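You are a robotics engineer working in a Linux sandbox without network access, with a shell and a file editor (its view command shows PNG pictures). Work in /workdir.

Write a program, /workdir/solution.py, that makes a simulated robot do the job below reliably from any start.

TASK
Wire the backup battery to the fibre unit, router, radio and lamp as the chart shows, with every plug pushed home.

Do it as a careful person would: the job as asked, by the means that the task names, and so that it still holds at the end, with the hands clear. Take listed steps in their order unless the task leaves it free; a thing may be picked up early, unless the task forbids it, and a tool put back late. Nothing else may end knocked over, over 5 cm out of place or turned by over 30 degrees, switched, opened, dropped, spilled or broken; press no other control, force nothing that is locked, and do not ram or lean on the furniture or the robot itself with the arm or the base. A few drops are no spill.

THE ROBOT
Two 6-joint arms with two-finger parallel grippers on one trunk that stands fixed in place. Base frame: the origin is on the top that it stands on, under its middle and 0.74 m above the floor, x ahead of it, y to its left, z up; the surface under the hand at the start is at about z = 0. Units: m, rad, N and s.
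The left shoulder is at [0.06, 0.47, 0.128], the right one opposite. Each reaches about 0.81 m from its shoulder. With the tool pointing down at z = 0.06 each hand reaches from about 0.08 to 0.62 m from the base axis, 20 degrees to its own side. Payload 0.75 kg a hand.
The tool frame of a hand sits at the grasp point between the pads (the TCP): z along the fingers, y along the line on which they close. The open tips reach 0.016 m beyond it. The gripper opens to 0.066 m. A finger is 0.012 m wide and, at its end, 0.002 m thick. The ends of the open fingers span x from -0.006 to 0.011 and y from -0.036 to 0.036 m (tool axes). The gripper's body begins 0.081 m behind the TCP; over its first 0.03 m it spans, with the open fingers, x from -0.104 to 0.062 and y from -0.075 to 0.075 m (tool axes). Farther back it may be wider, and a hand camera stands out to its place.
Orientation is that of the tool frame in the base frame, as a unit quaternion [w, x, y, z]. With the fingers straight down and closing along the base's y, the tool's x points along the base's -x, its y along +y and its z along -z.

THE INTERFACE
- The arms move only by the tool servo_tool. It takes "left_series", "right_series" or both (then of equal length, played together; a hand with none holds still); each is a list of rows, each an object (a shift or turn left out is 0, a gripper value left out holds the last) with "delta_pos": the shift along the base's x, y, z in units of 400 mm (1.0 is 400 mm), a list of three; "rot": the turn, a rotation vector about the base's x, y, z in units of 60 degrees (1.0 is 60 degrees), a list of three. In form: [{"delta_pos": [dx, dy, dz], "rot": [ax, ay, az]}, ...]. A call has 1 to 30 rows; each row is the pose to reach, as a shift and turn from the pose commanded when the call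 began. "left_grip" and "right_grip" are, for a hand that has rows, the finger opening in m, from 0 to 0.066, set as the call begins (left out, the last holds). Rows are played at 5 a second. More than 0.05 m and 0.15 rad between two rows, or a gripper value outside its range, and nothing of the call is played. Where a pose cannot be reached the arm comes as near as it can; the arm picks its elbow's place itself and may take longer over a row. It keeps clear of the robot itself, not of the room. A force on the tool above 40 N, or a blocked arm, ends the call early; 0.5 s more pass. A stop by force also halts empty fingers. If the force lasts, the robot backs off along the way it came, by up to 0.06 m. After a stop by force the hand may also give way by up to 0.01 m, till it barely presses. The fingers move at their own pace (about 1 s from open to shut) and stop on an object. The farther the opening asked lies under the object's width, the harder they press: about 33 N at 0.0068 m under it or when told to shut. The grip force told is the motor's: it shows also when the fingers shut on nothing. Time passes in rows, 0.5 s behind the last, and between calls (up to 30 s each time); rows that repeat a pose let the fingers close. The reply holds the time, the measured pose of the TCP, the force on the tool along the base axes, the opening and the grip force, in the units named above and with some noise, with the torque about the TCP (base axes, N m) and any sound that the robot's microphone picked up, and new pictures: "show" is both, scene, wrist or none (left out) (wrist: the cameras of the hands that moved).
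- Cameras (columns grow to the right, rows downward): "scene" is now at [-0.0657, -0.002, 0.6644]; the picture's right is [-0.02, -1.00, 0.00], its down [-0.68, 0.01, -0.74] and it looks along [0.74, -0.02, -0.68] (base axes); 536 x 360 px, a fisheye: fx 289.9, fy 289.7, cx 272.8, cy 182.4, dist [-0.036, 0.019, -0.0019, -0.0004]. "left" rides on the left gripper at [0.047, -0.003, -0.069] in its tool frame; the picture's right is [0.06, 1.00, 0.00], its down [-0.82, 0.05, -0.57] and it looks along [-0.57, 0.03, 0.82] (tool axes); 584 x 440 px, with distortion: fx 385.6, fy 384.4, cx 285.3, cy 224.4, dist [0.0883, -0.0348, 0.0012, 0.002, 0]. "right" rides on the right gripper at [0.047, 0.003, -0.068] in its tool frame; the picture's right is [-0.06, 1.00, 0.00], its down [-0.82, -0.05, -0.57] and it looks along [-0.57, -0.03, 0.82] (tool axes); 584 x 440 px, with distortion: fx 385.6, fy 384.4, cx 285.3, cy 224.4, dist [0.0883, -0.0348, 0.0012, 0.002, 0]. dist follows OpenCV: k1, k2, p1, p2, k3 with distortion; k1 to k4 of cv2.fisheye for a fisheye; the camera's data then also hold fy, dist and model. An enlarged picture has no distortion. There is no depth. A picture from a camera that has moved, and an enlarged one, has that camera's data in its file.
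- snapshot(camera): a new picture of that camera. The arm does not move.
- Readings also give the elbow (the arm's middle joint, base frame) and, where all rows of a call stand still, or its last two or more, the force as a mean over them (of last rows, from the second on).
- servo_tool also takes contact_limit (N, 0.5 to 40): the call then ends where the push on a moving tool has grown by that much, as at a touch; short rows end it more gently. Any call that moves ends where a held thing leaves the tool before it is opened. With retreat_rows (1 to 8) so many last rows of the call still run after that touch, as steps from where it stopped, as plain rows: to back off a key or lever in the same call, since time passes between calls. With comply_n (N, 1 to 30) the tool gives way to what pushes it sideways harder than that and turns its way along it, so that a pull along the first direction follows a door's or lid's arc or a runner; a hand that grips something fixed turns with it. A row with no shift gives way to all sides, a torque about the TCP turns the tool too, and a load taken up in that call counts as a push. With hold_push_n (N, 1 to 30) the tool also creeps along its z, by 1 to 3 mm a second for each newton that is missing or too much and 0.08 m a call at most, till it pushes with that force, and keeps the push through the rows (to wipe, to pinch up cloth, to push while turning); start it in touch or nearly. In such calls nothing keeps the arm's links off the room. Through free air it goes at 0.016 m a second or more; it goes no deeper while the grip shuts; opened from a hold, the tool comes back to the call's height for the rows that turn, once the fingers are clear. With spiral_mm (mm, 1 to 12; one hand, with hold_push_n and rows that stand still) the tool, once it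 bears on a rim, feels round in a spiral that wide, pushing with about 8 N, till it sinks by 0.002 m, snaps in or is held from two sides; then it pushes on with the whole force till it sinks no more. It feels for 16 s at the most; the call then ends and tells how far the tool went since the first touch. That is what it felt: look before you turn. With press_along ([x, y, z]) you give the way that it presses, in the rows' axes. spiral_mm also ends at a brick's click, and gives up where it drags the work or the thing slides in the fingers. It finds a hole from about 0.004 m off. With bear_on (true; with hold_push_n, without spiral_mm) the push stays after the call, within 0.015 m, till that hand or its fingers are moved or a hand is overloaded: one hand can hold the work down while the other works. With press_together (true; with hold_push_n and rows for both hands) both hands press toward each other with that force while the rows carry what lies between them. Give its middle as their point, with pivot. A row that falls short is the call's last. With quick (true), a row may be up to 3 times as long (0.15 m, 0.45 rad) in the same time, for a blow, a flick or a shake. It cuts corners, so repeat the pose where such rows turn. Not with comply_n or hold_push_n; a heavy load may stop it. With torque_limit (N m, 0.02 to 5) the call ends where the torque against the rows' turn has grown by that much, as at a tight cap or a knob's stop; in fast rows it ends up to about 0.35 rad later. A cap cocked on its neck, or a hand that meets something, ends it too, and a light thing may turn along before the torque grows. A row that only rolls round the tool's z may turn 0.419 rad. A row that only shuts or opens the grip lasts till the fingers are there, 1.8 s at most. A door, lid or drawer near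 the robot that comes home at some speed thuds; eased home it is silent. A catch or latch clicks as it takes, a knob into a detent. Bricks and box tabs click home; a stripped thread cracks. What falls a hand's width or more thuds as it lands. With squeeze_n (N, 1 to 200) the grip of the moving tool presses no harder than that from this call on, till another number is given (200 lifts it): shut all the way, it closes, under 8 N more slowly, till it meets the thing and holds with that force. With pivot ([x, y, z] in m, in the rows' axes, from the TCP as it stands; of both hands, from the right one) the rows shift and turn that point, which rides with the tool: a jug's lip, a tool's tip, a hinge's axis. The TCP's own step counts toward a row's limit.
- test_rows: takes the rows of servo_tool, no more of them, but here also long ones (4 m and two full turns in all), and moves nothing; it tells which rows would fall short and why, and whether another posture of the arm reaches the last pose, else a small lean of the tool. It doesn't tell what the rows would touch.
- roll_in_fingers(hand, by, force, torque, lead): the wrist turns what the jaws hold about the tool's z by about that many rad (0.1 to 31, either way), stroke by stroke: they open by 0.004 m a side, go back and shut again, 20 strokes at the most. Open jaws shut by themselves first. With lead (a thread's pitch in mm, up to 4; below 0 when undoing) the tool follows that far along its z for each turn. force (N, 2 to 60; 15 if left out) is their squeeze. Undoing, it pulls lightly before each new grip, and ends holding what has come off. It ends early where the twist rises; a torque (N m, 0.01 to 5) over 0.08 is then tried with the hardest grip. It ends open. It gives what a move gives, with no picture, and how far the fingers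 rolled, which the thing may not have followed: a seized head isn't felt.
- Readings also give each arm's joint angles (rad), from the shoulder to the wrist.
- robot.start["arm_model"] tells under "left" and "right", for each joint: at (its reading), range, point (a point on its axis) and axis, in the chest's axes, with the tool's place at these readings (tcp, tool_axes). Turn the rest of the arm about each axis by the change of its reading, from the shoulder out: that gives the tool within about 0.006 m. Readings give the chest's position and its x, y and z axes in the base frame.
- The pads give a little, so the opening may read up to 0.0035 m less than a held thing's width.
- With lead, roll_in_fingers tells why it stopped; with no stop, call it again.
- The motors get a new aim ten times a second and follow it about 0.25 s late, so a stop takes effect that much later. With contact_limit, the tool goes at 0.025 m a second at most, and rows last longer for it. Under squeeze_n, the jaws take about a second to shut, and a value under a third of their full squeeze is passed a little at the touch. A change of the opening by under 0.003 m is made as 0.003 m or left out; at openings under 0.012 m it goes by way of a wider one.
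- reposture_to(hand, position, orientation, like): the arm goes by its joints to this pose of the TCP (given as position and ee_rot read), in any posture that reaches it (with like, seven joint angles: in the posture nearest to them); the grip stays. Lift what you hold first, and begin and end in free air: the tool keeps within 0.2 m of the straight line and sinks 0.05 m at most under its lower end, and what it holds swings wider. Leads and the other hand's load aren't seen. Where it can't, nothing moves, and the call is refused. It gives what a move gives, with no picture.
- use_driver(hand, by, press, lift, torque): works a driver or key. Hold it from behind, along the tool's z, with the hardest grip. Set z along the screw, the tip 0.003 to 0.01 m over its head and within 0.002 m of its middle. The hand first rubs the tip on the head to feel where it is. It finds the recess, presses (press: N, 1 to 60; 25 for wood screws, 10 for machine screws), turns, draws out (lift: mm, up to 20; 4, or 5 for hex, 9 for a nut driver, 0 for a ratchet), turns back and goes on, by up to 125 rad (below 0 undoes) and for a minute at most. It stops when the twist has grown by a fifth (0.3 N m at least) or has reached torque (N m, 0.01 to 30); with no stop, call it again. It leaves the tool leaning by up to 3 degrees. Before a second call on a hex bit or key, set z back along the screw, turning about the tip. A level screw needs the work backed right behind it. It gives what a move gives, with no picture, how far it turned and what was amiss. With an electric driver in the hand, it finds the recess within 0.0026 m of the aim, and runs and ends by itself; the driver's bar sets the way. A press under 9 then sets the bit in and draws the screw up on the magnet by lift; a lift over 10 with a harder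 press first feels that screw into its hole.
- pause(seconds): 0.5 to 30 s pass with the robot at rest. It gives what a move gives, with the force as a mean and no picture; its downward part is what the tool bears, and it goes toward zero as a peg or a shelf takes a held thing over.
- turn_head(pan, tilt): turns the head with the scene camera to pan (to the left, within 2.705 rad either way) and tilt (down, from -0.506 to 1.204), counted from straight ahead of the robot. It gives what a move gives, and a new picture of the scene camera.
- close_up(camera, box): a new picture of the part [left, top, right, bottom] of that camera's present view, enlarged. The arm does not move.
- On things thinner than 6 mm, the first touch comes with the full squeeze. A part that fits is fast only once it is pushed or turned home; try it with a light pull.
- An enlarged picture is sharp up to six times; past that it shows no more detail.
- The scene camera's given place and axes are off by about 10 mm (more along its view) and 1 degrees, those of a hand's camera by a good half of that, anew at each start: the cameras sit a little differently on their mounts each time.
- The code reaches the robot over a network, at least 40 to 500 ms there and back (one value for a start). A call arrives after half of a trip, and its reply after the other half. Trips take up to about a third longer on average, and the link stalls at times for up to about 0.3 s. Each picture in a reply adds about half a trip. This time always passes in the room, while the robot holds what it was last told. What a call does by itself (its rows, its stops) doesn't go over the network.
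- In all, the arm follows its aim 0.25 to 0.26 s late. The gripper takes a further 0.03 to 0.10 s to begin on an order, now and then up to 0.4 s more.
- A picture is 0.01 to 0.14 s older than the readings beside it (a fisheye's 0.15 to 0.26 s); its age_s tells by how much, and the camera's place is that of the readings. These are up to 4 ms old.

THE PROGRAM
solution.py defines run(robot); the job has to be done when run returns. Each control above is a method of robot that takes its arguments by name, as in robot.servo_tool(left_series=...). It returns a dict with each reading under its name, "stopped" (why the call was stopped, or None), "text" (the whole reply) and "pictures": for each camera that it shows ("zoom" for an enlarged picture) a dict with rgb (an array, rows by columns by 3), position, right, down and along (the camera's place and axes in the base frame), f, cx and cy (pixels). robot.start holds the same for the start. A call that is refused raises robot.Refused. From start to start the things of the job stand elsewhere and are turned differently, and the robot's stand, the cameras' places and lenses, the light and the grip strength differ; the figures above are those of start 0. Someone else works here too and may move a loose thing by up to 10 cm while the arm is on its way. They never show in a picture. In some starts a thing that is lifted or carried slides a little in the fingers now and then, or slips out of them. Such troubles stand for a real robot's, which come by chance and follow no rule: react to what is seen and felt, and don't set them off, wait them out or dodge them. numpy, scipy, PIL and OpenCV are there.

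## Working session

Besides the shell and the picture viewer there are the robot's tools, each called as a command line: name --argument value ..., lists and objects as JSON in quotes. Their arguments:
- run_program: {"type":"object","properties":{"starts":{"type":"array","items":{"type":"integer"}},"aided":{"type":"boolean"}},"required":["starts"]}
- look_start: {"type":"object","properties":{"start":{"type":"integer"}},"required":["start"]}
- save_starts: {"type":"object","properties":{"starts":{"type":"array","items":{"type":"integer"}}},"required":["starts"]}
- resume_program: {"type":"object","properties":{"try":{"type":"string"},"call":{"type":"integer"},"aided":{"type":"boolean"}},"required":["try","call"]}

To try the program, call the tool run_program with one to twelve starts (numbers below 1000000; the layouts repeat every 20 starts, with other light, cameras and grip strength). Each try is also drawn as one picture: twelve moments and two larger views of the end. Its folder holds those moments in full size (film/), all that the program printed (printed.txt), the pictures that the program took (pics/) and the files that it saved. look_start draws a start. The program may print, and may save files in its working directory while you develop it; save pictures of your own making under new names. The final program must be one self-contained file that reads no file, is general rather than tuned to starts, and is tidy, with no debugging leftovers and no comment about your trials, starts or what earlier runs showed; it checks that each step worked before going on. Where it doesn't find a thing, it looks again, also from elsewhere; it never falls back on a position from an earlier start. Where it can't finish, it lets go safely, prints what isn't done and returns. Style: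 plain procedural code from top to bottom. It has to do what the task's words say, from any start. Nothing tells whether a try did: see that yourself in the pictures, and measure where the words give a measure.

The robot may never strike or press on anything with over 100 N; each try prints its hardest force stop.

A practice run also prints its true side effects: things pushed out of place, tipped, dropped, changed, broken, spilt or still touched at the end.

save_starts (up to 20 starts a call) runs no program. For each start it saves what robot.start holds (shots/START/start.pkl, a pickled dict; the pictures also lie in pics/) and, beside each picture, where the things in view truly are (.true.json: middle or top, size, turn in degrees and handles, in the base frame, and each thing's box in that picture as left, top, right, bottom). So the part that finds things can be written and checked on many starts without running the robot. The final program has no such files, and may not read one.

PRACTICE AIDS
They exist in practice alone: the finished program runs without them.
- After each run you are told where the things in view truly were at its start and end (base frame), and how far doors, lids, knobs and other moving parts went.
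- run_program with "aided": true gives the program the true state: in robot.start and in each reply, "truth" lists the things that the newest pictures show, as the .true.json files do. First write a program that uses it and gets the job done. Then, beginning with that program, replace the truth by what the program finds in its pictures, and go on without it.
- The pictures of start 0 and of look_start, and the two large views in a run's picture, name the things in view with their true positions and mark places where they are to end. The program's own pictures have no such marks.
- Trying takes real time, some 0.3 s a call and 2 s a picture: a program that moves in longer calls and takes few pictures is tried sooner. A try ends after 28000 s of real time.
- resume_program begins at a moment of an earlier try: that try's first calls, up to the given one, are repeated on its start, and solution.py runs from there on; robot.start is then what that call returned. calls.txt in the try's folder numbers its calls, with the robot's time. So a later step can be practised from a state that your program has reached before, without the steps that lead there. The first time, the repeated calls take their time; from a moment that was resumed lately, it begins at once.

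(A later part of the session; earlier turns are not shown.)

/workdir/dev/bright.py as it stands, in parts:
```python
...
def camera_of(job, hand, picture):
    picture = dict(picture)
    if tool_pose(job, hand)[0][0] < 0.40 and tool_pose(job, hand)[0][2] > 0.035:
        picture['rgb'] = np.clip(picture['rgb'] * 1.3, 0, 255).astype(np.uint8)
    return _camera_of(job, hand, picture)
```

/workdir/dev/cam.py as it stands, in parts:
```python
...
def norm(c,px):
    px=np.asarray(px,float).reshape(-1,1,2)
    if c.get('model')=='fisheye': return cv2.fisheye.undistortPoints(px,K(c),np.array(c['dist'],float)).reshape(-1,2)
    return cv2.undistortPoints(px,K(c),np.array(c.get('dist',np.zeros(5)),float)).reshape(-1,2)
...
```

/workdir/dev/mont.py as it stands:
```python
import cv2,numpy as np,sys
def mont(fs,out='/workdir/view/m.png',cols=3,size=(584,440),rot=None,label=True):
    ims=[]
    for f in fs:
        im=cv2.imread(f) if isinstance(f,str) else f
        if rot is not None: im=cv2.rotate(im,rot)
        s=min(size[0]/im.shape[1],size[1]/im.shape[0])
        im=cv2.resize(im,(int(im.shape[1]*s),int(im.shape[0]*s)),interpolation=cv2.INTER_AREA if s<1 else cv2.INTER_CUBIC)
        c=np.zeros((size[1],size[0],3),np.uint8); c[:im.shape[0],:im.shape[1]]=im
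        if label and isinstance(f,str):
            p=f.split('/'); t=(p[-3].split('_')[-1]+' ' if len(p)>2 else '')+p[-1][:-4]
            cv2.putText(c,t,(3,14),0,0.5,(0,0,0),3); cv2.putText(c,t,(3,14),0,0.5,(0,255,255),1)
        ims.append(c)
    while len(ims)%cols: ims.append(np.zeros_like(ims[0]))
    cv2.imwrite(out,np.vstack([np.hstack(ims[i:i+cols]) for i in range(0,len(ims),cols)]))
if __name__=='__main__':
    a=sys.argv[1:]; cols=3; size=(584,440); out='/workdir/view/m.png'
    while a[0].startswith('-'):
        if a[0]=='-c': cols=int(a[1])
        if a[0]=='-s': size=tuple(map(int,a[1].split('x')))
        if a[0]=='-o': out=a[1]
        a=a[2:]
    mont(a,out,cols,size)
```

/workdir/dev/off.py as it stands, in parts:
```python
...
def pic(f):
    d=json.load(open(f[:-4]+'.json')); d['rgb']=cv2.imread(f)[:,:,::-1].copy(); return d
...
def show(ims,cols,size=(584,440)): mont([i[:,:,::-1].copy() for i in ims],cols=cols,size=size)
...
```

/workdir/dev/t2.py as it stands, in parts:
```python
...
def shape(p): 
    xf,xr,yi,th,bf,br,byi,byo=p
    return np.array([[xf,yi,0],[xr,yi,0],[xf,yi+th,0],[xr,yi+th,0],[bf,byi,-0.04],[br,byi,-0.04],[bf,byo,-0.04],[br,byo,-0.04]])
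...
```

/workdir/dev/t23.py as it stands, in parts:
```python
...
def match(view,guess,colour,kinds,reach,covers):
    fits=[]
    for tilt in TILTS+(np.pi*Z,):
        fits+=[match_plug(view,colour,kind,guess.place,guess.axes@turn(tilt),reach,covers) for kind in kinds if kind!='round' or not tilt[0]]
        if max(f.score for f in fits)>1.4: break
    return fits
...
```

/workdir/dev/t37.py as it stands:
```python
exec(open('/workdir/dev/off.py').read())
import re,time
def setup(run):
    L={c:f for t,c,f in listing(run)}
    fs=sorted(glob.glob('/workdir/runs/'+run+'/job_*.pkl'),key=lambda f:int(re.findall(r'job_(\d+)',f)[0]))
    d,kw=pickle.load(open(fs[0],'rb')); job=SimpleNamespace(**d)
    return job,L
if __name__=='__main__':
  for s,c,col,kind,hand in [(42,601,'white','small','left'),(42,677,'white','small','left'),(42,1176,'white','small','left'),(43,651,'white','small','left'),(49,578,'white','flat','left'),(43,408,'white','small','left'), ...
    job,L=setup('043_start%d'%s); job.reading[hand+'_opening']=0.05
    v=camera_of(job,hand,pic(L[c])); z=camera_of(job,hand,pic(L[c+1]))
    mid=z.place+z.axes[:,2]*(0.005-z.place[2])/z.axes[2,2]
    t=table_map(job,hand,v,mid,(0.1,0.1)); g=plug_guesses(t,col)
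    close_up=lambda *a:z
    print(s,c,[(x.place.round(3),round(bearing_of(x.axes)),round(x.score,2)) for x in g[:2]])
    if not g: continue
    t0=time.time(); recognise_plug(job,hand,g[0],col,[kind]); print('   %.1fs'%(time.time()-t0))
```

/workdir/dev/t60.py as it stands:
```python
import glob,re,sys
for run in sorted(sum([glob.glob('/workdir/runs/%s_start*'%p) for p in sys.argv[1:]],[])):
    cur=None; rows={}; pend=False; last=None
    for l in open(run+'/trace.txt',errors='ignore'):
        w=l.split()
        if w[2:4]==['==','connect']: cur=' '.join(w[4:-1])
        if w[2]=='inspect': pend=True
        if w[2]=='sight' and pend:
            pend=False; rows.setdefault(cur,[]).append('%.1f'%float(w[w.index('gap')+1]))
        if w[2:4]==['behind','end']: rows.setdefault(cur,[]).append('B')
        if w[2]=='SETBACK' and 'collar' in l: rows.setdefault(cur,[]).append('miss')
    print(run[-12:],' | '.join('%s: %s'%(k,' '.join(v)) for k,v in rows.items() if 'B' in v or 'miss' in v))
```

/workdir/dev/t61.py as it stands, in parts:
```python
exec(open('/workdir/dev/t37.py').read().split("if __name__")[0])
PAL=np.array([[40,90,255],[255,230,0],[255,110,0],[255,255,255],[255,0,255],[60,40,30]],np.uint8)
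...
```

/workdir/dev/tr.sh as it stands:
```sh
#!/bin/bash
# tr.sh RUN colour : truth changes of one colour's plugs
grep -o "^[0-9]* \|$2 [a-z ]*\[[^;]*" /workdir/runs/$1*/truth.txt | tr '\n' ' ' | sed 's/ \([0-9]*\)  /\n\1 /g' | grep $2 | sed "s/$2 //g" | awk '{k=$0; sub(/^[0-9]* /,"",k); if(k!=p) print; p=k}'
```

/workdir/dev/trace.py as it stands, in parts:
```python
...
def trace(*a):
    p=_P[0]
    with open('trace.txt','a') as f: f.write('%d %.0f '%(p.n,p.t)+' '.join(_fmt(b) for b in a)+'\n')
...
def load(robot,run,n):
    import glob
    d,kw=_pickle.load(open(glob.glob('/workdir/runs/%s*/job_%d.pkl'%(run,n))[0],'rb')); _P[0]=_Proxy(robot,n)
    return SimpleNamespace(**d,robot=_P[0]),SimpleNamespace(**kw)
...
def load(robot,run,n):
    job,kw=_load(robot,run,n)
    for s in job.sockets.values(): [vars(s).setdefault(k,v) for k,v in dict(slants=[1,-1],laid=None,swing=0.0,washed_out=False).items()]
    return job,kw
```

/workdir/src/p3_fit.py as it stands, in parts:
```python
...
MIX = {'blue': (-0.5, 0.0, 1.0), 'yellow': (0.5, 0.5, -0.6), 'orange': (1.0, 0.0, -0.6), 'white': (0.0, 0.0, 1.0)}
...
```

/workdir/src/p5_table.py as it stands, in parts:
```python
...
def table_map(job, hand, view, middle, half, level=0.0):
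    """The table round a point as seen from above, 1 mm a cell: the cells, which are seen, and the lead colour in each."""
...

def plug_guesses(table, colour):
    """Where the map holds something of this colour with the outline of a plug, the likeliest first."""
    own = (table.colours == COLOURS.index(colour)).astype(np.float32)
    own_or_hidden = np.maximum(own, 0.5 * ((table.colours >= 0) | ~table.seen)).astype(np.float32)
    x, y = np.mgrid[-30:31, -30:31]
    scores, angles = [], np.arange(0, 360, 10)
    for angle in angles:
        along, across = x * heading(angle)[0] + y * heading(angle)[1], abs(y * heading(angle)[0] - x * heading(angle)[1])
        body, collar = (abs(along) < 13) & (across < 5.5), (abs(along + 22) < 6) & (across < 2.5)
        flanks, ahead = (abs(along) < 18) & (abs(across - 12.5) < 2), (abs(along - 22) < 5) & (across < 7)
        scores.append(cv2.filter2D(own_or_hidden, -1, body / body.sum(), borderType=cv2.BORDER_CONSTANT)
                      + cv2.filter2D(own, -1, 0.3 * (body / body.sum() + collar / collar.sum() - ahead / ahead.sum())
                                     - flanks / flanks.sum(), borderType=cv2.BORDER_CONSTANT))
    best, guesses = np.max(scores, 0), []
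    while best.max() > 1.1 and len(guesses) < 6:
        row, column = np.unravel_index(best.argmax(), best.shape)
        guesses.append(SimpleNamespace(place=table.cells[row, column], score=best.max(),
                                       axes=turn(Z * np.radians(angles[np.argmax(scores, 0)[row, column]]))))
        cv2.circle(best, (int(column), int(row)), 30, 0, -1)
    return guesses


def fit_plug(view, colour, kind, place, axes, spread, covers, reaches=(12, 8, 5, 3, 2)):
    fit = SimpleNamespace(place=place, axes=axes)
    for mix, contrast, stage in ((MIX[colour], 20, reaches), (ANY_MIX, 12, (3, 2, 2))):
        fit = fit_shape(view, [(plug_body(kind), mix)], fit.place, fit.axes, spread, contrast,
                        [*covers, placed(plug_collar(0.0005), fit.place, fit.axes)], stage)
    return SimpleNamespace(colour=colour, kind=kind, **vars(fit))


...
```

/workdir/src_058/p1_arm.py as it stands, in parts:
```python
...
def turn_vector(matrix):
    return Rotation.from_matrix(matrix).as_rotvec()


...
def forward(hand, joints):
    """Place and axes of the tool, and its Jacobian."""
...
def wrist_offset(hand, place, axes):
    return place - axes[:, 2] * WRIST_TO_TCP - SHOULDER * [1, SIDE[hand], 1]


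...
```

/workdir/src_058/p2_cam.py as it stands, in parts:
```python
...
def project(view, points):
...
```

View /workdir/view/m.png

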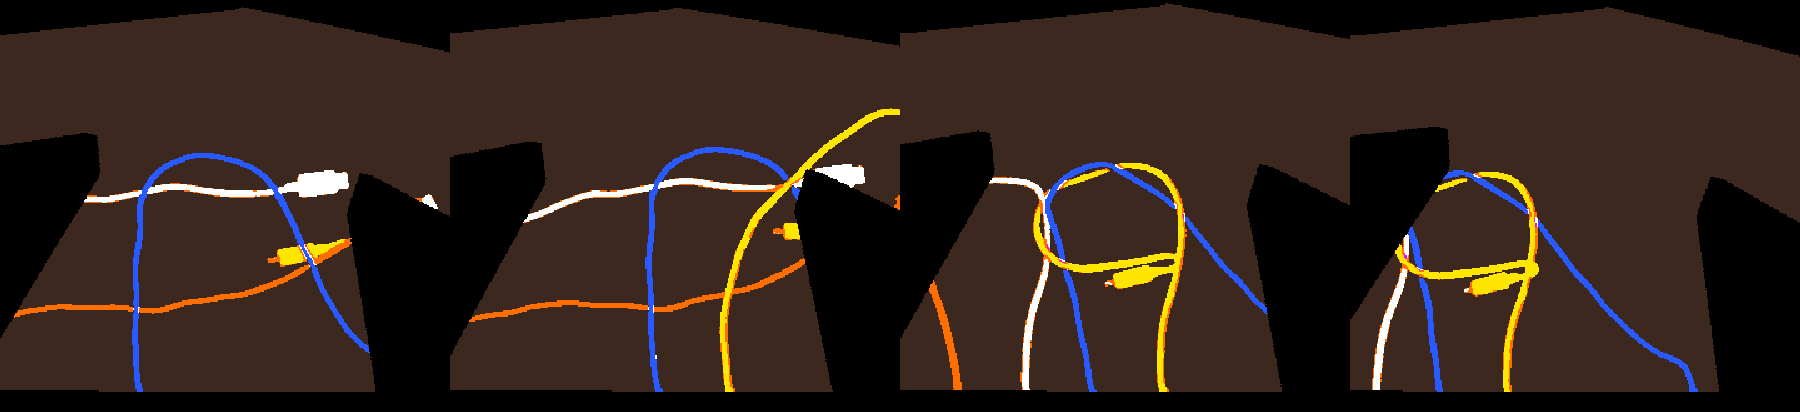

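```bash
cd /workdir && cat > dev/t64.py <<'EOF'
import glob,re,numpy as np
sc=[];weak=[]
for run in sorted(sum([glob.glob('/workdir/runs/%s_start*'%p) for p in ('043','044','045','053','058','064')],[])):
    last=None
    for l in open(run+'/trace.txt',errors='ignore'):
        if ' look ' in l:
            last=(int(l.split()[0]),[np.array(g.split(),float) for g in re.findall(r'\[([-\d. ]+)\]',l)])
        m=re.match(r'(\d+) \S+ recognise (\w+) (\w+) (\S+) (\S+) lead \S+ \[(.*?)\]',l)
        if m and last and last[1] and int(m[1])-last[0]<=3:
            p=np.array(m[6].split(),float); g=min(last[1],key=lambda g:np.linalg.norm(g[:2]-p[:2]))
            sc.append((g[2],float(m[4])))
sc=np.array(sc); ok=sc[:,1]>0.83
print('accepted',np.histogram(sc[ok,0],np.arange(1.1,1.75,0.05))[0]); print('rejected',np.histogram(sc[~ok,0],np.arange(1.1,1.75,0.05))[0])
EOF
python3 dev/t64.py; python3 dev/t60.py 064; grep -a "SETBACK" runs/064_start14[0-46-9]/trace.txt | sed 's/runs.064_start//; s/.trace.txt//' | cut -c1-100; grep -a "SWEEP\|retake" runs/064_start*/trace.txt | sed -E "s/runs.064_start//; s/.trace.txt//; s/\{.*\}//" | cut -c1-130
```

```text
accepted [  3   8   6  28  22  36  44  58 108 945   0   0]
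rejected [17 11 13 11  5  7 15  3  0  3  0  0]
064_start140 12 V: 1.0 1.5 B 0.6 0.8 | USB A: 1.0 B 0.1 1.1 B 0.1 0.0 | lamp: 0.9 B 0.2 0.2 0.2
064_start141 
064_start142 USB A: 1.1 miss 2.3 B 0.0 1.2 miss 1.6 B -0.2 -0.1 | USB B: 4.1 miss 5.3 miss 6.3 B 0.3 0.6 0.6
064_start143 USB A: 3.0 miss 3.5 B 0.9 0.9
064_start144 USB A: 0.5 1.4 B 0.1 0.1
064_start145 USB B: 1.5 B 0.1 1.0 1.0 1.0 1.0
064_start146 12 V: 3.3 B 3.6 B 2.4 B 2.2 B 1.7 B 1.6 B 0.8 1.4 | USB A: 1.8 B 0.1 1.0
064_start147 
064_start148 
064_start149 
141:554 1030 SETBACK no loose orange plug is in sight
142:466 791 SETBACK the fingers missed the collar of the white plug
142:621 1062 SETBACK the orange plug sits badly in the fingers
142:711 1204 SETBACK the fingers missed the collar of the orange plug
142:724 1226 SETBACK the fingers missed the collar of the orange plug
142:846 1417 SETBACK the fingers missed the collar of the white plug
143:486 733 SETBACK the fingers missed the collar of the white plug
144:50 103 SETBACK the blue plug cannot be taken this way
146:341 513 SETBACK the yellow plug is no longer where it was
148:225 352 SETBACK the yellow plug cannot be taken this way
149:56 133 SETBACK the fingers missed the blue plug
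140:73 143 pick blue round  [0.4023 -0.1524 0.009] 120.7 -0.005 [0 34] [0 1] SWEEP 0.002
140:152 246 pick blue round  [0.4632 -0.2518 0.013] 139.4 -0.005 [0 18] [0 7] SWEEP 0.002
140:556 807 pick orange flat  [0.4591 0.1112 0.004] -116.1 -0.005 [3 27] [2 7] SWEEP 0.002
141:84 193 pick blue round  [0.4403 -0.044 0.008] 114.5 -0.005 [0 45] [0 7] SWEEP 0.008
141:674 1257  retake 0.100 2
141:675 1257  retake 0.1389 2
141:676 1257  retake 0.154 2
141:677 1257  retake 0.000 1
141:680 1262  retake 0.1448 2
141:681 1262  retake 0.1539 2
141:682 1262  retake 0.1486 2
141:683 1262  retake 0.000 1
143:87 171 pick blue round  [0.4776 -0.041 0.010] 106 -0.005 [0 43] [0 4] SWEEP 0.008
143:621 936 pick orange flat  [0.5163 0.1753 0.010] -76.52 -0.005 [0 31] [0 0] SWEEP 0.002
144:573 878 pick orange flat  [0.3986 0.1281 -0.002] -102.8 -0.005 [24 0] [6 0] SWEEP 0.002
146:715 1041 pick orange flat  [0.4263 0.1857 0.006] -122.8 -0.005 [52 51] [15 15] SWEEP 0.008
147:558 978 pick orange flat  [0.4655 0.1798 0.010] -101.5 -0.005 [7 12] [2 5] SWEEP 0.002
148:73 144 pick blue round  [0.3954 -0.073 0.004] 127.8 -0.005 [0 25] [0 1] SWEEP 0.002
148:409 628 pick white flat  [0.483 0.1231 0.009] -75.41 -0.005 [0 14] [0 0] SWEEP 0.002
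149:580 1131 pick orange flat  [0.503 0.1646 0.009] -92.2 -0.005 [60 0] [10 0] SWEEP 0.014
```

```bash
cd /workdir && for r in 142 143; do grep -a -B3 "missed the collar" runs/064_start$r/trace.txt | cut -c1-150 | sed -E "s/\{.*\}//"; done; echo; awk '$1>=100 && $1<=260' runs/064_start146/trace.txt | grep -a "behind\|inspect\|drive\|press" | sed -E "s/\{.*\}//" | cut -c1-110 | head -64
```

```text
459 778 inspect USB A  0.9657 [11.06 2.709
460 778  sight 0.6964 miss [11.06 -0.2189 -1.84] gap 1.078 [-0.008 -1.063 1.168] at [320.6 -53.29 42.32] [-4.04 -1.538 -2.374] F [1 1 4.1]
466 791 behind 0.000 [-0.2942 1.05 1.505]
466 791 SETBACK the fingers missed the collar of the white plug
--
704 1191 inspect USB B  0.9535 [1.99 3.639 
705 1191  sight 0.718 miss [1.99 -0.3916 1.252] gap 4.089 [0.069 4.545 1.909] at [316.1 5.322 56.83] [-2.094 3.192 0.2084] F [13 -12.8 -0.7]
711 1204 behind 0.003 [-0.7033 0.6991 1.054]
711 1204 SETBACK the fingers missed the collar of the orange plug
--
717 1213 inspect USB B  0.9577 [1.128 3.51 
718 1213  sight 0.694 miss [1.128 -0.5079 1.596] gap 5.304 [0.010 1.494 1.174] at [316.1 5.319 56.38] [-2.094 3.192 0.2089] F [12.6 -12.1 -2]
724 1226 behind 0.003 [0.3929 -0.019 1.647]
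724 1226 SETBACK the fingers missed the collar of the orange plug
--
839 1404 inspect USB A  0.9764 [11.64 2.20
840 1404  sight 0.6779 miss [11.64 -0.8465 -1.587] gap 1.183 [0.1355 -4.367 -3.486] at [320.6 -53.42 42.27] [-4.04 -1.537 -2.373] F [-3.2 -3.8 1.3]
846 1417 behind 0.000 [1.665 0.4242 2.593]
846 1417 SETBACK the fingers missed the collar of the white plug
479 720 inspect USB A  0.962 [5.173 1.584 2
480 720  sight 0.9398 miss [5.175 -0.084 0.4115] gap 2.978 [0.006 1.195 0.8901] at [317.3 55.77 56.55] [-0.6268 2.808 4.208] F [10.2 -9.1 -1.1]
486 733 behind 0.012 [-0.078 -0.8388 0.3936]
486 733 SETBACK the fingers missed the collar of the white plug

103 174 drive 2 [0.000 0.000] False slid -0.030
106 176 drive 5 [0.3043 0.4376] False slid 0.025
109 178 drive 8 [0.3895 0.6798] True slid -0.008
112 179 drive 11 [-0.1402 0.5369] True slid -0.003
115 181 drive 14 [-0.8652 0.3206] True slid 0.1014
116 183 press stopped 17 stopped in row 4 (right hand): the arm was blocked; the commanded pose
118 183 drive 17 [-1.909 -0.2404] True slid 0.1384
124 190 inspect 12 V  0.9754 [6.352 0.912 -0.4142] [-0.013 2.204 -0.6731]
131 202 behind 0.006 [-0.6359 0.4267 0.037]
131 202  behind 6 [5.809 1.258 2.062] [0.000 0.000] [10.6 12.9 0.4]
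132 204  behind 10 [5.733 1.089 1.812] [-1.057 -0.7422] [18.8 11.6 1.4]
133 205  behind 14 [5.855 0.8445 0.9386] [-1.971 -1.395] [17.9 4.8 0.000]
134 207  behind 17 [6.376 1.789 -0.084] [-2.681 -1.732] [21.2 3.3 0.000]
135 208 press stopped 17 stopped in row 3 (right hand): the arm was blocked; the commanded pose
135 208  behind end [6.659 2.272 0.024] [-8 -7.4 0.2]
141 216 inspect 12 V  0.9698 [6.667 1.094 -0.5254] [0.009 -0.264 -3.77]
148 227 behind 0.006 [0.1603 -0.2141 1.136]
148 227  behind 6 [6.518 2.244 0.439] [0.000 0.000] [9.6 12.3 0.8]
149 229  behind 10 [6.489 1.711 0.9847] [-1.885 -0.158] [9.9 0.000 0.1]
150 231  behind 14 [6.386 1.183 1.239] [-3.322 -0.5125] [12.1 -3.5 -0.4]
151 232 press stopped 14 stopped in row 5 (right hand): the arm was blocked; the commanded pose
151 232  behind end [7.608 1.424 1.18] [-7.5 -8.5 -0.4]
157 240 inspect 12 V  0.9694 [7.839 1.067 -0.42] [-0.023 0.6139 -4.312]
164 252 behind 0.006 [-0.7179 -0.643 -0.3499]
164 252  behind 6 [6.413 2.285 0.1578] [0.000 0.000] [11.2 13.1 0.1]
165 253  behind 10 [6.407 1.712 1.244] [-1.92 -0.057] [2.2 -8.1 -0.6]
166 255  behind 14 [6.405 1.489 1.412] [-3.358 -0.5047] [12 -3.3 -0.8]
167 257 press stopped 14 stopped in row 5 (right hand): the arm was blocked; the commanded pose
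167 257  behind end [6.7 1.078 1.34] [-6 -6.5 0.1]
173 265 inspect 12 V  0.9683 [7.933 0.6064 -0.4004] [-0.055 1.507 -4.157]
180 277 behind 0.006 [-0.1302 -0.7827 -0.008]
180 277  behind 6 [7.513 2.551 1.401] [0.000 0.000] [10.1 12.3 0.2]
181 278  behind 10 [7.308 2.063 1.594] [-2.142 -0.5044] [13.5 3.4 0.1]
182 280  behind 14 [7.313 1.833 1.665] [-3.875 -1.078] [18.2 3.2 -0.4]
183 282 press stopped 14 stopped in row 5 (right hand): the arm was blocked; the commanded pose
183 282  behind end [8.127 1.788 1.373] [-8.1 -8.6 1]
189 290 inspect 12 V  0.9838 [8.193 0.9278 -0.5774] [-0.055 1.421 -4.402]
196 301 behind 0.006 [0.9688 -0.738 0.5613]
196 301  behind 6 [7.395 2.594 0.6197] [0.000 0.000] [6.9 10.1 -0.2]
197 303  behind 10 [7.259 2.046 0.8316] [-2.179 -0.2231] [4.2 -4.6 -0.3]
198 304  behind 14 [7.257 1.88 1.296] [-3.898 -0.5225] [14.3 -1.9 -0.4]
199 306 press stopped 14 stopped in row 5 (right hand): the arm was blocked; the commanded pose
199 306  behind end [7.55 1.964 0.997] [-6.8 -7.6 0.000]
205 314 inspect 12 V  0.9662 [8.441 1.066 -0.5376] [-0.056 1.561 -4.147]
212 326 behind 0.006 [0.088 -0.1529 1.16]
212 326  behind 6 [7.511 3.277 1.587] [0.000 0.000] [11 13.8 0.1]
213 328  behind 10 [7.412 2.733 1.893] [-2.753 -0.5713] [2.6 -7.9 -0.8]
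214 330  behind 14 [7.22 1.871 1.862] [-5 -1.253] [15.5 -0.1 -0.7]
215 331 press stopped 14 stopped in row 5 (right hand): the arm was blocked; the commanded pose
215 331  behind end [8.448 2.387 1.873] [-7.1 -8.5 -1]
221 339 inspect 12 V  0.9682 [9.195 0.7022 -0.5556] [-0.052 1.446 -4.083]
```

```bash
cd /workdir && cat > dev/t65.py <<'EOF'
exec(open('/workdir/dev/off.py').read())
import re
rows=[]
for run in sorted(sum([glob.glob('/workdir/runs/%s_start*'%p) for p in ('053','058','064')],[])):
    S=np.loadtxt(run+'/servo.txt'); idx={int(r[0]):r for r in S}
    cur=None; press=set()
    for l in open(run+'/trace.txt',errors='ignore'):
        w=l.split()
        if w[2:4]==['==','connect']: cur=' '.join(w[4:-1])
        if 'press stopped' in l and 'blocked' in l:
            r=idx[int(w[0])]; h='left' if r[1]>0 else 'right'
            a,j=r[3:9],r[9:15]; pa,Ra,_=forward(h,a); pj,Rj,_=forward(h,j)
            print(run[-12:],cur,h,w[4],w[8],'off %.1f mm %.1f deg'%(1000*np.linalg.norm(pa-pj),np.degrees(np.linalg.norm(turn_vector(Ra@Rj.T)))),'y %.3f'%pj[1],'F',r[15:18],'span %.3f'%np.linalg.norm(wrist_offset(h,pj,Rj)))
EOF
python3 dev/t65.py | cut -c1-140; grep -a -m2 "blocked" runs/064_start146/*.txt | cut -c1-400 | head -5
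```

```text
053_start100 12 V right 17 5 off 76.7 mm 8.8 deg y -0.051 F [-5.6 -5.4 -3. ] span 0.503
053_start100 USB A left 17 4 off 88.0 mm 8.8 deg y -0.001 F [-6.9 10.  -1.6] span 0.567
053_start102 USB A right 17 5 off 77.7 mm 7.2 deg y -0.052 F [2.9 6.1 1.2] span 0.539
053_start102 USB A right 17 5 off 78.0 mm 8.3 deg y -0.060 F [-0.5 -0.3 -0.5] span 0.497
053_start102 USB B left 17 4 off 98.0 mm 9.2 deg y 0.012 F [ 5.6 -7.1 -0.3] span 0.548
053_start103 12 V right 17 4 off 90.7 mm 9.3 deg y -0.003 F [ 2.6  3.6 -2.5] span 0.534
053_start103 USB A left 17 5 off 79.4 mm 9.0 deg y 0.061 F [  9.2 -11.2   3.9] span 0.540
053_start103 USB A left 17 5 off 81.2 mm 8.6 deg y 0.066 F [ 8.  -7.2  1.3] span 0.507
053_start103 USB A left 17 5 off 81.2 mm 8.7 deg y 0.064 F [ 8.2 -7.8  0.8] span 0.507
053_start104 USB A left 17 5 off 83.7 mm 8.0 deg y 0.005 F [ 3.2 -6.8  2.3] span 0.552
053_start104 USB B left 17 5 off 74.8 mm 7.5 deg y 0.057 F [-1.4  2.2 -0.6] span 0.515
053_start105 USB B left 17 3 off 95.7 mm 9.2 deg y 0.010 F [ 2.7 -2.8  0.4] span 0.533
053_start107 12 V right 17 4 off 91.9 mm 9.8 deg y -0.001 F [ 3.2  4.4 -0.1] span 0.537
058_start120 USB A left 17 5 off 89.6 mm 8.9 deg y -0.002 F [-9.  13.8 -6.3] span 0.566
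058_start122 USB B left 14 5 off 79.5 mm 7.8 deg y 0.013 F [ 6.  -7.5  0.8] span 0.549
058_start122 USB B left 17 4 off 96.1 mm 9.0 deg y 0.013 F [ 3.7 -6.   0.4] span 0.549
058_start125 USB B left 17 4 off 92.7 mm 8.6 deg y 0.004 F [ 4.  -5.5  1.1] span 0.566
058_start125 USB B left 17 4 off 92.9 mm 9.4 deg y 0.012 F [-4.8  3.3  0. ] span 0.535
058_start125 USB B left 17 3 off 96.2 mm 9.5 deg y 0.011 F [-6.7  6.1 -3.6] span 0.534
058_start126 12 V right 17 4 off 91.0 mm 9.2 deg y 0.002 F [-10.3 -10.7  -4.7] span 0.542
058_start126 USB A left 17 5 off 75.9 mm 9.4 deg y 0.055 F [ 2.3 -3.6 -0.1] span 0.534
058_start126 USB A left 17 5 off 79.6 mm 8.7 deg y 0.061 F [-5.4  3.1 -0.2] span 0.500
058_start127 12 V right 17 4 off 92.5 mm 9.6 deg y -0.002 F [-2.2 -0.9 -2.3] span 0.537
058_start127 9 V right 17 5 off 75.3 mm 9.0 deg y -0.051 F [ 2.4  2.8 -0.6] span 0.498
058_start127 USB A left 20 3 off 87.9 mm 9.4 deg y 0.059 F [-0.3 -0.7 -0.7] span 0.539
058_start128 12 V left 17 4 off 87.5 mm 9.4 deg y 0.007 F [-3.1  2.3 -3. ] span 0.523
058_start128 9 V right 17 5 off 75.5 mm 8.7 deg y -0.047 F [-8.1 -7.  -2.5] span 0.498
064_start140 USB A left 17 4 off 91.9 mm 9.5 deg y 0.006 F [-4.7  5.6 -1.5] span 0.533
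064_start140 12 V right 17 5 off 78.4 mm 9.3 deg y -0.054 F [-3.9 -2.  -0.1] span 0.504
064_start140 USB A left 17 5 off 86.1 mm 9.5 deg y 0.006 F [-1.3  1.3  0.5] span 0.534
064_start142 USB A right 17 5 off 78.0 mm 9.1 deg y -0.059 F [ 5.8  6.2 -1. ] span 0.498
064_start142 USB B left 17 3 off 93.5 mm 9.1 deg y 0.010 F [-2.1  0.9 -2.4] span 0.566
064_start142 USB B left 17 4 off 94.0 mm 9.5 deg y 0.012 F [-2.3  1.7 -1.5] span 0.551
064_start142 USB A right 17 5 off 79.1 mm 8.8 deg y -0.059 F [4.3 5.6 0.5] span 0.498
064_start143 9 V right 17 5 off 74.5 mm 8.5 deg y -0.053 F [-0.7  0.3 -1.3] span 0.504
064_start143 USB A left 17 5 off 78.1 mm 8.8 deg y 0.061 F [ 10.4 -11.1   4.8] span 0.542
064_start143 USB A left 17 4 off 81.3 mm 9.3 deg y 0.063 F [ 6.  -5.7  1.2] span 0.505
064_start144 USB A left 17 4 off 85.6 mm 8.9 deg y 0.006 F [ 3.3 -6.4  3.5] span 0.577
064_start144 USB A left 17 5 off 78.1 mm 8.8 deg y 0.015 F [-6.5  6.1 -3.2] span 0.494
064_start145 USB B left 17 3 off 95.7 mm 9.2 deg y 0.011 F [-3.1  2.4 -0.2] span 0.534
064_start146 12 V right 17 4 off 91.8 mm 10.0 deg y 0.002 F [ -8.8 -10.3  -5.1] span 0.541
064_start146 12 V right 17 3 off 97.3 mm 9.6 deg y -0.001 F [-8.  -7.4  0.2] span 0.532
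064_start146 12 V right 14 5 off 83.0 mm 8.3 deg y -0.001 F [-7.5 -8.5 -0.4] span 0.529
064_start146 12 V right 14 5 off 83.6 mm 8.3 deg y -0.000 F [-6.  -6.5  0.1] span 0.530
064_start146 12 V right 14 5 off 84.5 mm 8.2 deg y -0.000 F [-8.1 -8.6  1. ] span 0.530
064_start146 12 V right 14 5 off 85.2 mm 7.9 deg y -0.000 F [-6.8 -7.6  0. ] span 0.529
064_start146 12 V right 14 5 off 83.7 mm 8.2 deg y -0.001 F [-7.1 -8.5 -1. ] span 0.529
064_start146 9 V right 17 5 off 79.2 mm 8.8 deg y -0.046 F [-7.3 -9.3 -3.9] span 0.515
064_start146 USB A left 17 5 off 79.4 mm 9.0 deg y 0.055 F [ 2.7 -3.4 -0.2] span 0.531
064_start146 USB A left 17 5 off 79.5 mm 9.2 deg y 0.060 F [-6.2  4.7 -0.8] span 0.500
064_start147 USB A left 17 5 off 78.0 mm 7.8 deg y 0.059 F [ 6.5 -8.9  1.7] span 0.536
064_start148 12 V right 17 4 off 89.9 mm 9.2 deg y 0.003 F [1.7 2.4 0.8] span 0.539
064_start149 12 V right 17 4 off 93.4 mm 9.6 deg y 0.002 F [ 0.2  1.1 -0.2] span 0.534
064_start149 9 V right 17 5 off 76.5 mm 8.5 deg y -0.045 F [-5.8 -6.  -2.9] span 0.526
runs/064_start146/trace.txt:116 183 press stopped 17 stopped in row 4 (right hand): the arm was blocked; the commanded pose
runs/064_start146/trace.txt:135 208 press stopped 17 stopped in row 3 (right hand): the arm was blocked; the commanded pose
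```

```bash
cd /workdir && cat > dev/t66.py <<'EOF'
import glob,pickle,re,collections
C=collections.Counter(); keys=collections.Counter()
for f in glob.glob('/workdir/runs/064_start14[0126]/job_*.pkl'):
    d,kw=pickle.load(open(f,'rb')); r=d['reading']; keys.update(r.keys())
    for m in re.findall(r'[^\n]*(?:sound|click|hear)[^\n]*',r.get('text','')): C[m[:100]]+=1
print(keys); print(C.most_common(10)); print(r['text'][:900])
EOF
python3 dev/t66.py; grep -a -c . runs/064_start146/calls.txt; sed -n 112,118p runs/064_start146/calls.txt | cut -c1-260; grep -ail "click" runs/064_start146/*.txt
```

```text
Counter({'stopped': 334, 'text': 334, 'time_s': 334, 'left_position': 334, 'left_ee_rot': 334, 'left_contact_force': 334, 'left_moment': 334, 'left_opening': 334, 'left_grasp_force': 334, 'left_joint angles': 334, 'left_elbow': 334, 'right_position': 334, 'right_ee_rot': 334, 'right_contact_force': 334, 'right_moment': 334, 'right_opening': 334, 'right_grasp_force': 334, 'right_joint angles': 334, 'right_elbow': 334, 'chest position': 334, 'chest axes': 334, 'head pan, tilt': 334, 'truth': 334, 'stops so far': 218, "right joints allow a turn about the tool's z of": 132, 'left_mean force': 118, 'right_mean force': 118, "left joints allow a turn about the tool's z of": 117, 'heard': 25, 'stopped in row 5 (left hand)': 4, 'stopped in row 5 (right hand)': 2, 'stopped in row 4 (left hand)': 2, 'stopped in row 3 (left hand)': 1, 'stopped in row 4 (right hand)': 1})
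[('heard: snap', 25)]
time_s: 151.2
left_position: [0.4193, 0.4602, 0.215]
left_ee_rot: [-0.006, 0.643, 0.766, -0.004]
left_contact_force: [-0.8, 0.4, 0.5]
left_moment: [0.0, -0.01, 0.01]
left_opening: 0.0661
left_grasp_force: 0.0
left_joint angles: [0.028, 0.01, 0.0, 1.602, -0.003, 1.543, -1.368]
left_elbow: [0.1231, 0.4679, 0.427]
right_position: [0.4198, -0.3911, 0.0567]
right_ee_rot: [0.009, 0.09, 0.996, 0.006]
right_contact_force: [1.3, -0.2, -6.4]
right_moment: [0.04, -0.29, 0.05]
right_opening: 0.0269
right_grasp_force: 0.1
right_joint angles: [0.213, 0.168, 0.0, 1.955, 0.007, 0.998, 0.389]
right_elbow: [0.1672, -0.4471, 0.4139]
chest position: [0.0, 0.0, 0.1279]
chest axes: [[1.0, 0.0, 0.0], [0.0, 1.0, 0.0], [0.0, 0.0, 1.0]]
head pan, tilt: [-0.061, 0.939]
856
112 179.6 s close_up
113 181.2 s servo_tool
114 181.3 s close_up
115 181.3 s close_up
116 182.6 s servo_tool
117 182.7 s close_up
118 182.8 s close_up
```

```bash
cd /workdir && grep -a "look\|recognise\|SETB\|shift\|pick" runs/064_start141/trace.txt | awk '($1>500 && $1<620)' | sed -E "s/np.float64\(([^)]*)\)/\1/g; s/\{.*\}//" | cut -c1-150 | head -44; bash dev/tr.sh 064_start141 orange | awk '$1>400 && $1<620' | cut -c1-130 | head
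```

```text
513 938 look left 0.3272 []
515 942 look left 0.1772 []
517 946 look left 0.4772 []
519 951 look left 0.027 []
521 955 look left 0.2522 []
523 959 look left 0.4022 []
528 972 look right -0.1228 [[0.5027 -0.1918 1.582]]
529 972 recognise orange flat 1.618 0.9845 lead 0.8553 [0.5025 -0.188 0.009] bearing -87.39 tilt [2.358 -1.48] 0.006 0
535 989 look left 0.1022 []
537 995 look left 0.5522 []
541 1006 look right -0.2728 [[0.5027 -0.1908 1.357]]
542 1006 recognise orange flat 1.236 0.9351 lead 0.5138 [0.5022 -0.1853 -0.007] bearing -86.25 tilt [-9.536 -10.93] 0.006 0
544 1011 look right -0.048 [[0.5057 -0.1998 1.178]]
545 1011 recognise orange flat 1.259 0.9258 lead 0.7762 [0.503 -0.1887 0.004] bearing -88 tilt [12.37 -3.929] 0.014 0
547 1018 look right -0.4228 []
549 1022 look right -0.1978 [[0.5027 -0.1898 1.581]]
550 1022 recognise orange flat 1.639 0.9926 lead 0.7975 [0.5028 -0.1883 0.006] bearing -87.2 tilt [1.959 -1.869] 0.006 0
552 1027 look right -0.3478 []
554 1030 look right -0.4978 []
554 1030 SETBACK no loose orange plug is in sight
580 1084 look right -0.1228 [[0.5027 -0.1908 1.587]]
581 1084 recognise orange flat 1.62 0.984 lead 0.8405 [0.5029 -0.1878 0.009] bearing -87.37 tilt [1.724 -1.438] 0.006 0
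583 1089 shift [0.5029 -0.1878 0.009] -87.37 to [0.5027 -0.3276 0.005] -87.37 
587 1096 recognise orange flat 1.513 0.8523 lead 1.513 [0.5009 -0.1842 0.007] bearing -86.45 tilt [3.791 -0.4018] 0.006 0
587 1096 pick orange flat  [0.5009 -0.1842 0.007] -86.45 0.004 [0 0] [0 0] 
589 1100 recognise orange flat 1.517 0.8524 lead 1.517 [0.5012 -0.183 0.006] bearing -86.4 tilt [3.305 -0.1435] 0.006 0
604 1134 look left 0.3272 []
606 1138 look left 0.1772 [[0.3687 0.1522 1.576]]
607 1138 recognise orange round 1.453 0.9965 lead 0.3581 [0.3691 0.1507 0.007] bearing 110.4 tilt [0.6794 -0.4205] 0.006 0
609 1144 shift [0.3691 0.1507 0.007] 110.4 to [0.4127 0.5274 0.006] -170 
612 1149 recognise orange round 1.387 0.9274 lead 1.387 [0.371 0.1463 0.008] bearing 110.7 tilt [-1.366 0.2723] 0.006 0
612 1149 pick orange round  [0.371 0.1463 0.008] 110.7 0.000 [0 0] [0 0] 
614 1152 recognise orange round 1.374 0.9262 lead 1.374 [0.3717 0.1471 0.008] bearing 110.6 tilt [-1.242 0.1069] 0.006 0
444 flat [0.5, -0.179, 0.005] y-177 t90 h11 round [0.33, 0.247, 0.006] y17 t90 h13
447 flat [0.5, -0.179, 0.005] y-177 t90 h11
464 flat [0.5, -0.179, 0.005] y-177 t90 h11 round [0.33, 0.247, 0.006] y17 t90 h13
517 flat [0.5, -0.179, 0.005] y-177 t90 h11
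521 flat [0.5, -0.179, 0.005] y-177 t90 h11 round [0.33, 0.247, 0.006] y17 t90 h13
523 flat [0.5, -0.179, 0.005] y-177 t90 h11
535 flat [0.5, -0.179, 0.005] y-177 t90 h11 round [0.33, 0.247, 0.006] y17 t90 h13
537 flat [0.5, -0.179, 0.005] y-177 t90 h11
565 flat [0.5, -0.179, 0.005] y-177 t90 h11 round [0.33, 0.247, 0.006] y17 t90 h13
580 flat [0.5, -0.179, 0.005] y-177 t90 h11
```

```bash
cd /workdir && cat > dev/t66.py <<'EOF'
import glob,pickle,re,collections,sys
for run in sorted(glob.glob('/workdir/runs/064_start14[0-9]')):
    cur=None; rows={}
    for l in open(run+'/trace.txt',errors='ignore'):
        w=l.split()
        if w[2:4]==['==','connect']: cur=' '.join(w[4:-1])
        if w[2]=='drive':
            d,kw=pickle.load(open(run+'/job_%s.pkl'%w[0],'rb')); r=d['reading']
            g=kw['seen'].gap*1000
            rows.setdefault(cur,[]).append(('%.1f'%g)+('*'+str(r['heard'])[0] if 'heard' in r else '')+('!' if r['stopped'] else ''))
        if w[2:4]==['behind','end']: rows.setdefault(cur,[]).append('B')
    print(run[-3:],' | '.join('%s: %s'%(k[:6],' '.join(v[-4:])) for k,v in rows.items()))
EOF
python3 dev/t66.py
```

```text
140 12 V: 1.1*s 0.2 0.2 B | router: 6.5 4.7 0.7*s 0.6 | 9 V: 3.7 0.9*s 0.8 0.3 | fibre : 8.2 5.3 1.2*s 0.1 | USB A: 1.0 0.9*s! B B | radio: 4.7 2.9 -0.7*s -0.8 | USB B: 5.1 2.5 -0.5*s -0.5 | lamp: 4.3 1.9*s 1.2 B
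141 12 V: 5.5 4.1 0.1*s 0.1 | router: 8.8 5.1 0.3*s 0.2 | 9 V: 5.0 3.1 0.4*s 0.2 | fibre : 6.6 4.5 0.1*s 0.0 | USB A: 4.2 0.8 -0.5*s -0.4! | radio: 6.2 4.8 -0.2 -0.8 | USB B: 4.1 -0.1 1.3 1.3! | lamp: 8.6 5.0 0.1*s -0.4
142 12 V: 5.4 2.5 0.1*s -0.0 | router: 5.7 1.4*s 0.2 0.1 | 9 V: 5.4 3.4 0.6*s 0.5 | fibre : 8.7 5.3 0.2*s 0.1 | USB A: 1.3 1.3! B B | radio: 3.8 0.9 -0.8*s -0.8 | USB B: 4.0 3.9 4.0! B | lamp: 6.6 4.5 2.6 0.0
143 12 V: 6.6 4.9 0.1*s 0.1 | router: 5.6 2.8 0.2*s 0.1 | 9 V: 5.3 4.4 0.2*s 0.1! | fibre : 7.9 5.0 0.1*s 0.2 | USB A: 3.5 2.8 2.8! B | radio: 2.4 2.2 -0.7*s -0.6! | USB B: 7.0 4.5 0.1*s -0.1! | lamp: 6.2 4.4 0.2*s 0.1
144 12 V: 4.5 4.2 0.1*s 0.1 | router: 6.3 1.5*s 0.3 0.2 | 9 V: 6.3 4.6 0.3*s 0.3 | fibre : 6.4 4.6 0.1*s 0.0 | USB A: 3.2 3.2 0.4*s! B | radio: 3.8 3.0 -0.4*s -0.4 | USB B: 6.0 4.1 -0.2*s -0.3 | lamp: 5.8 3.6 0.3*s 0.3
145 12 V: 5.0 1.9 0.2*s 0.3 | router: 5.7 1.4*s 0.2 0.2 | 9 V: 5.1 4.1 0.4*s 0.2 | USB A: 3.3 3.1 -0.3*s -0.3! | radio: 4.2 3.2 -0.8*s -0.8 | USB B: 3.9 1.5 1.5! B | lamp: 6.3 3.9 0.3*s 0.3
146 12 V: B B B B | router: 6.7 4.6 0.4*s 0.3 | 9 V: 4.8 4.0 0.8*s 0.6! | fibre : 6.4 4.3 0.2*s 0.1 | USB A: 3.8 2.4 1.8! B | radio: 6.7 3.6 -0.5*s -0.6 | USB B: 4.2 3.9 -0.3*s -0.3! | lamp: 6.7 4.4 0.2*s 0.2!
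147 12 V: 5.4 3.8 -0.1*s 0.1 | router: 4.8 3.7 0.2*s 0.2 | 9 V: 5.4 3.9 0.1*s 0.1 | fibre : 8.6 5.6 0.4*s 0.1 | USB A: 4.5 3.4 -0.5*s -0.4! | radio: 3.9 0.8 -0.9 -0.7 | USB B: 6.0 4.5 -0.2 -0.6 | lamp: 8.2 5.3 0.2*s 0.1
148 12 V: 4.7 3.8 0.3*s 0.2! | router: 8.5 5.1 0.3*s 0.3 | 9 V: 5.3 3.9 0.1*s 0.2 | fibre : 8.6 5.0 0.1*s 0.1 | USB A: 4.4 3.3 -0.4*s -0.6! | radio: 6.1 3.3 -0.7*s -0.7 | USB B: 4.1 1.5 -0.6*s -0.5! | lamp: 6.4 4.6 0.3*s 0.2
149 12 V: 5.0 3.8 0.0*s 0.1! | router: 5.4 3.6 0.2*s 0.3 | 9 V: 4.9 4.0 0.1 -0.2! | fibre : 5.6 1.9 0.1*s 0.0 | USB A: 5.5 3.8 -0.4*s -0.4 | radio: 5.7 3.2 -0.4 -0.7 | USB B: 4.6 3.5 -0.4*s -0.4! | lamp: 5.9 4.0 0.3*s 0.1
```

```bash
cd /workdir && cat > dev/t67.py <<'EOF'
exec(open('/workdir/dev/t37.py').read().split("if __name__")[0])
import inspect as I
src=open('/workdir/src/p5_table.py').read(); a=src.index('def plug_guesses'); b=src.index('def fit_plug')
exec(src[a:b].replace('> 1.1 and','> 0.8 and'))
n=0; H=[]; ims=[]
for s in range(140,150):
    run='064_start%d'%s
    job,L=setup(run)
    looks=[l.split() for l in open('/workdir/runs/'+run+'/trace.txt') if ' look ' in l]
    for l in looks[:24:2]:
        c,hand,across=int(l[0]),l[3],float(l[4]); job.reading[hand+'_opening']=0.066
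        v=camera_of(job,hand,pic(L[c]))
        t=table_map(job,hand,v,(job.board.place[0]+0.17,across),(0.165,0.18)); n+=1
        for col in MIX:
            for g in plug_guesses(t,col):
                H.append(g.score)
                if 0.95<g.score<1.1 and len(ims)<40:
                    u=project(v,g.place).astype(int); im=cv2.copyMakeBorder(v.rgb,60,60,60,60,0)[u[1]:u[1]+120,u[0]:u[0]+120].copy()
                    if im.shape[:2]==(120,120): cv2.putText(im,'%s %.2f'%(col[0],g.score),(2,12),0,0.4,(0,255,0)); ims.append(im)
print(n,np.histogram(H,np.arange(0.8,1.7,0.05))[0]); show(ims,10,(160,160))
EOF
python3 dev/t67.py
```

```text
94 [150 144 137  91  35  25  11  10   8   2   3   6   4   6   7 119  12]
```

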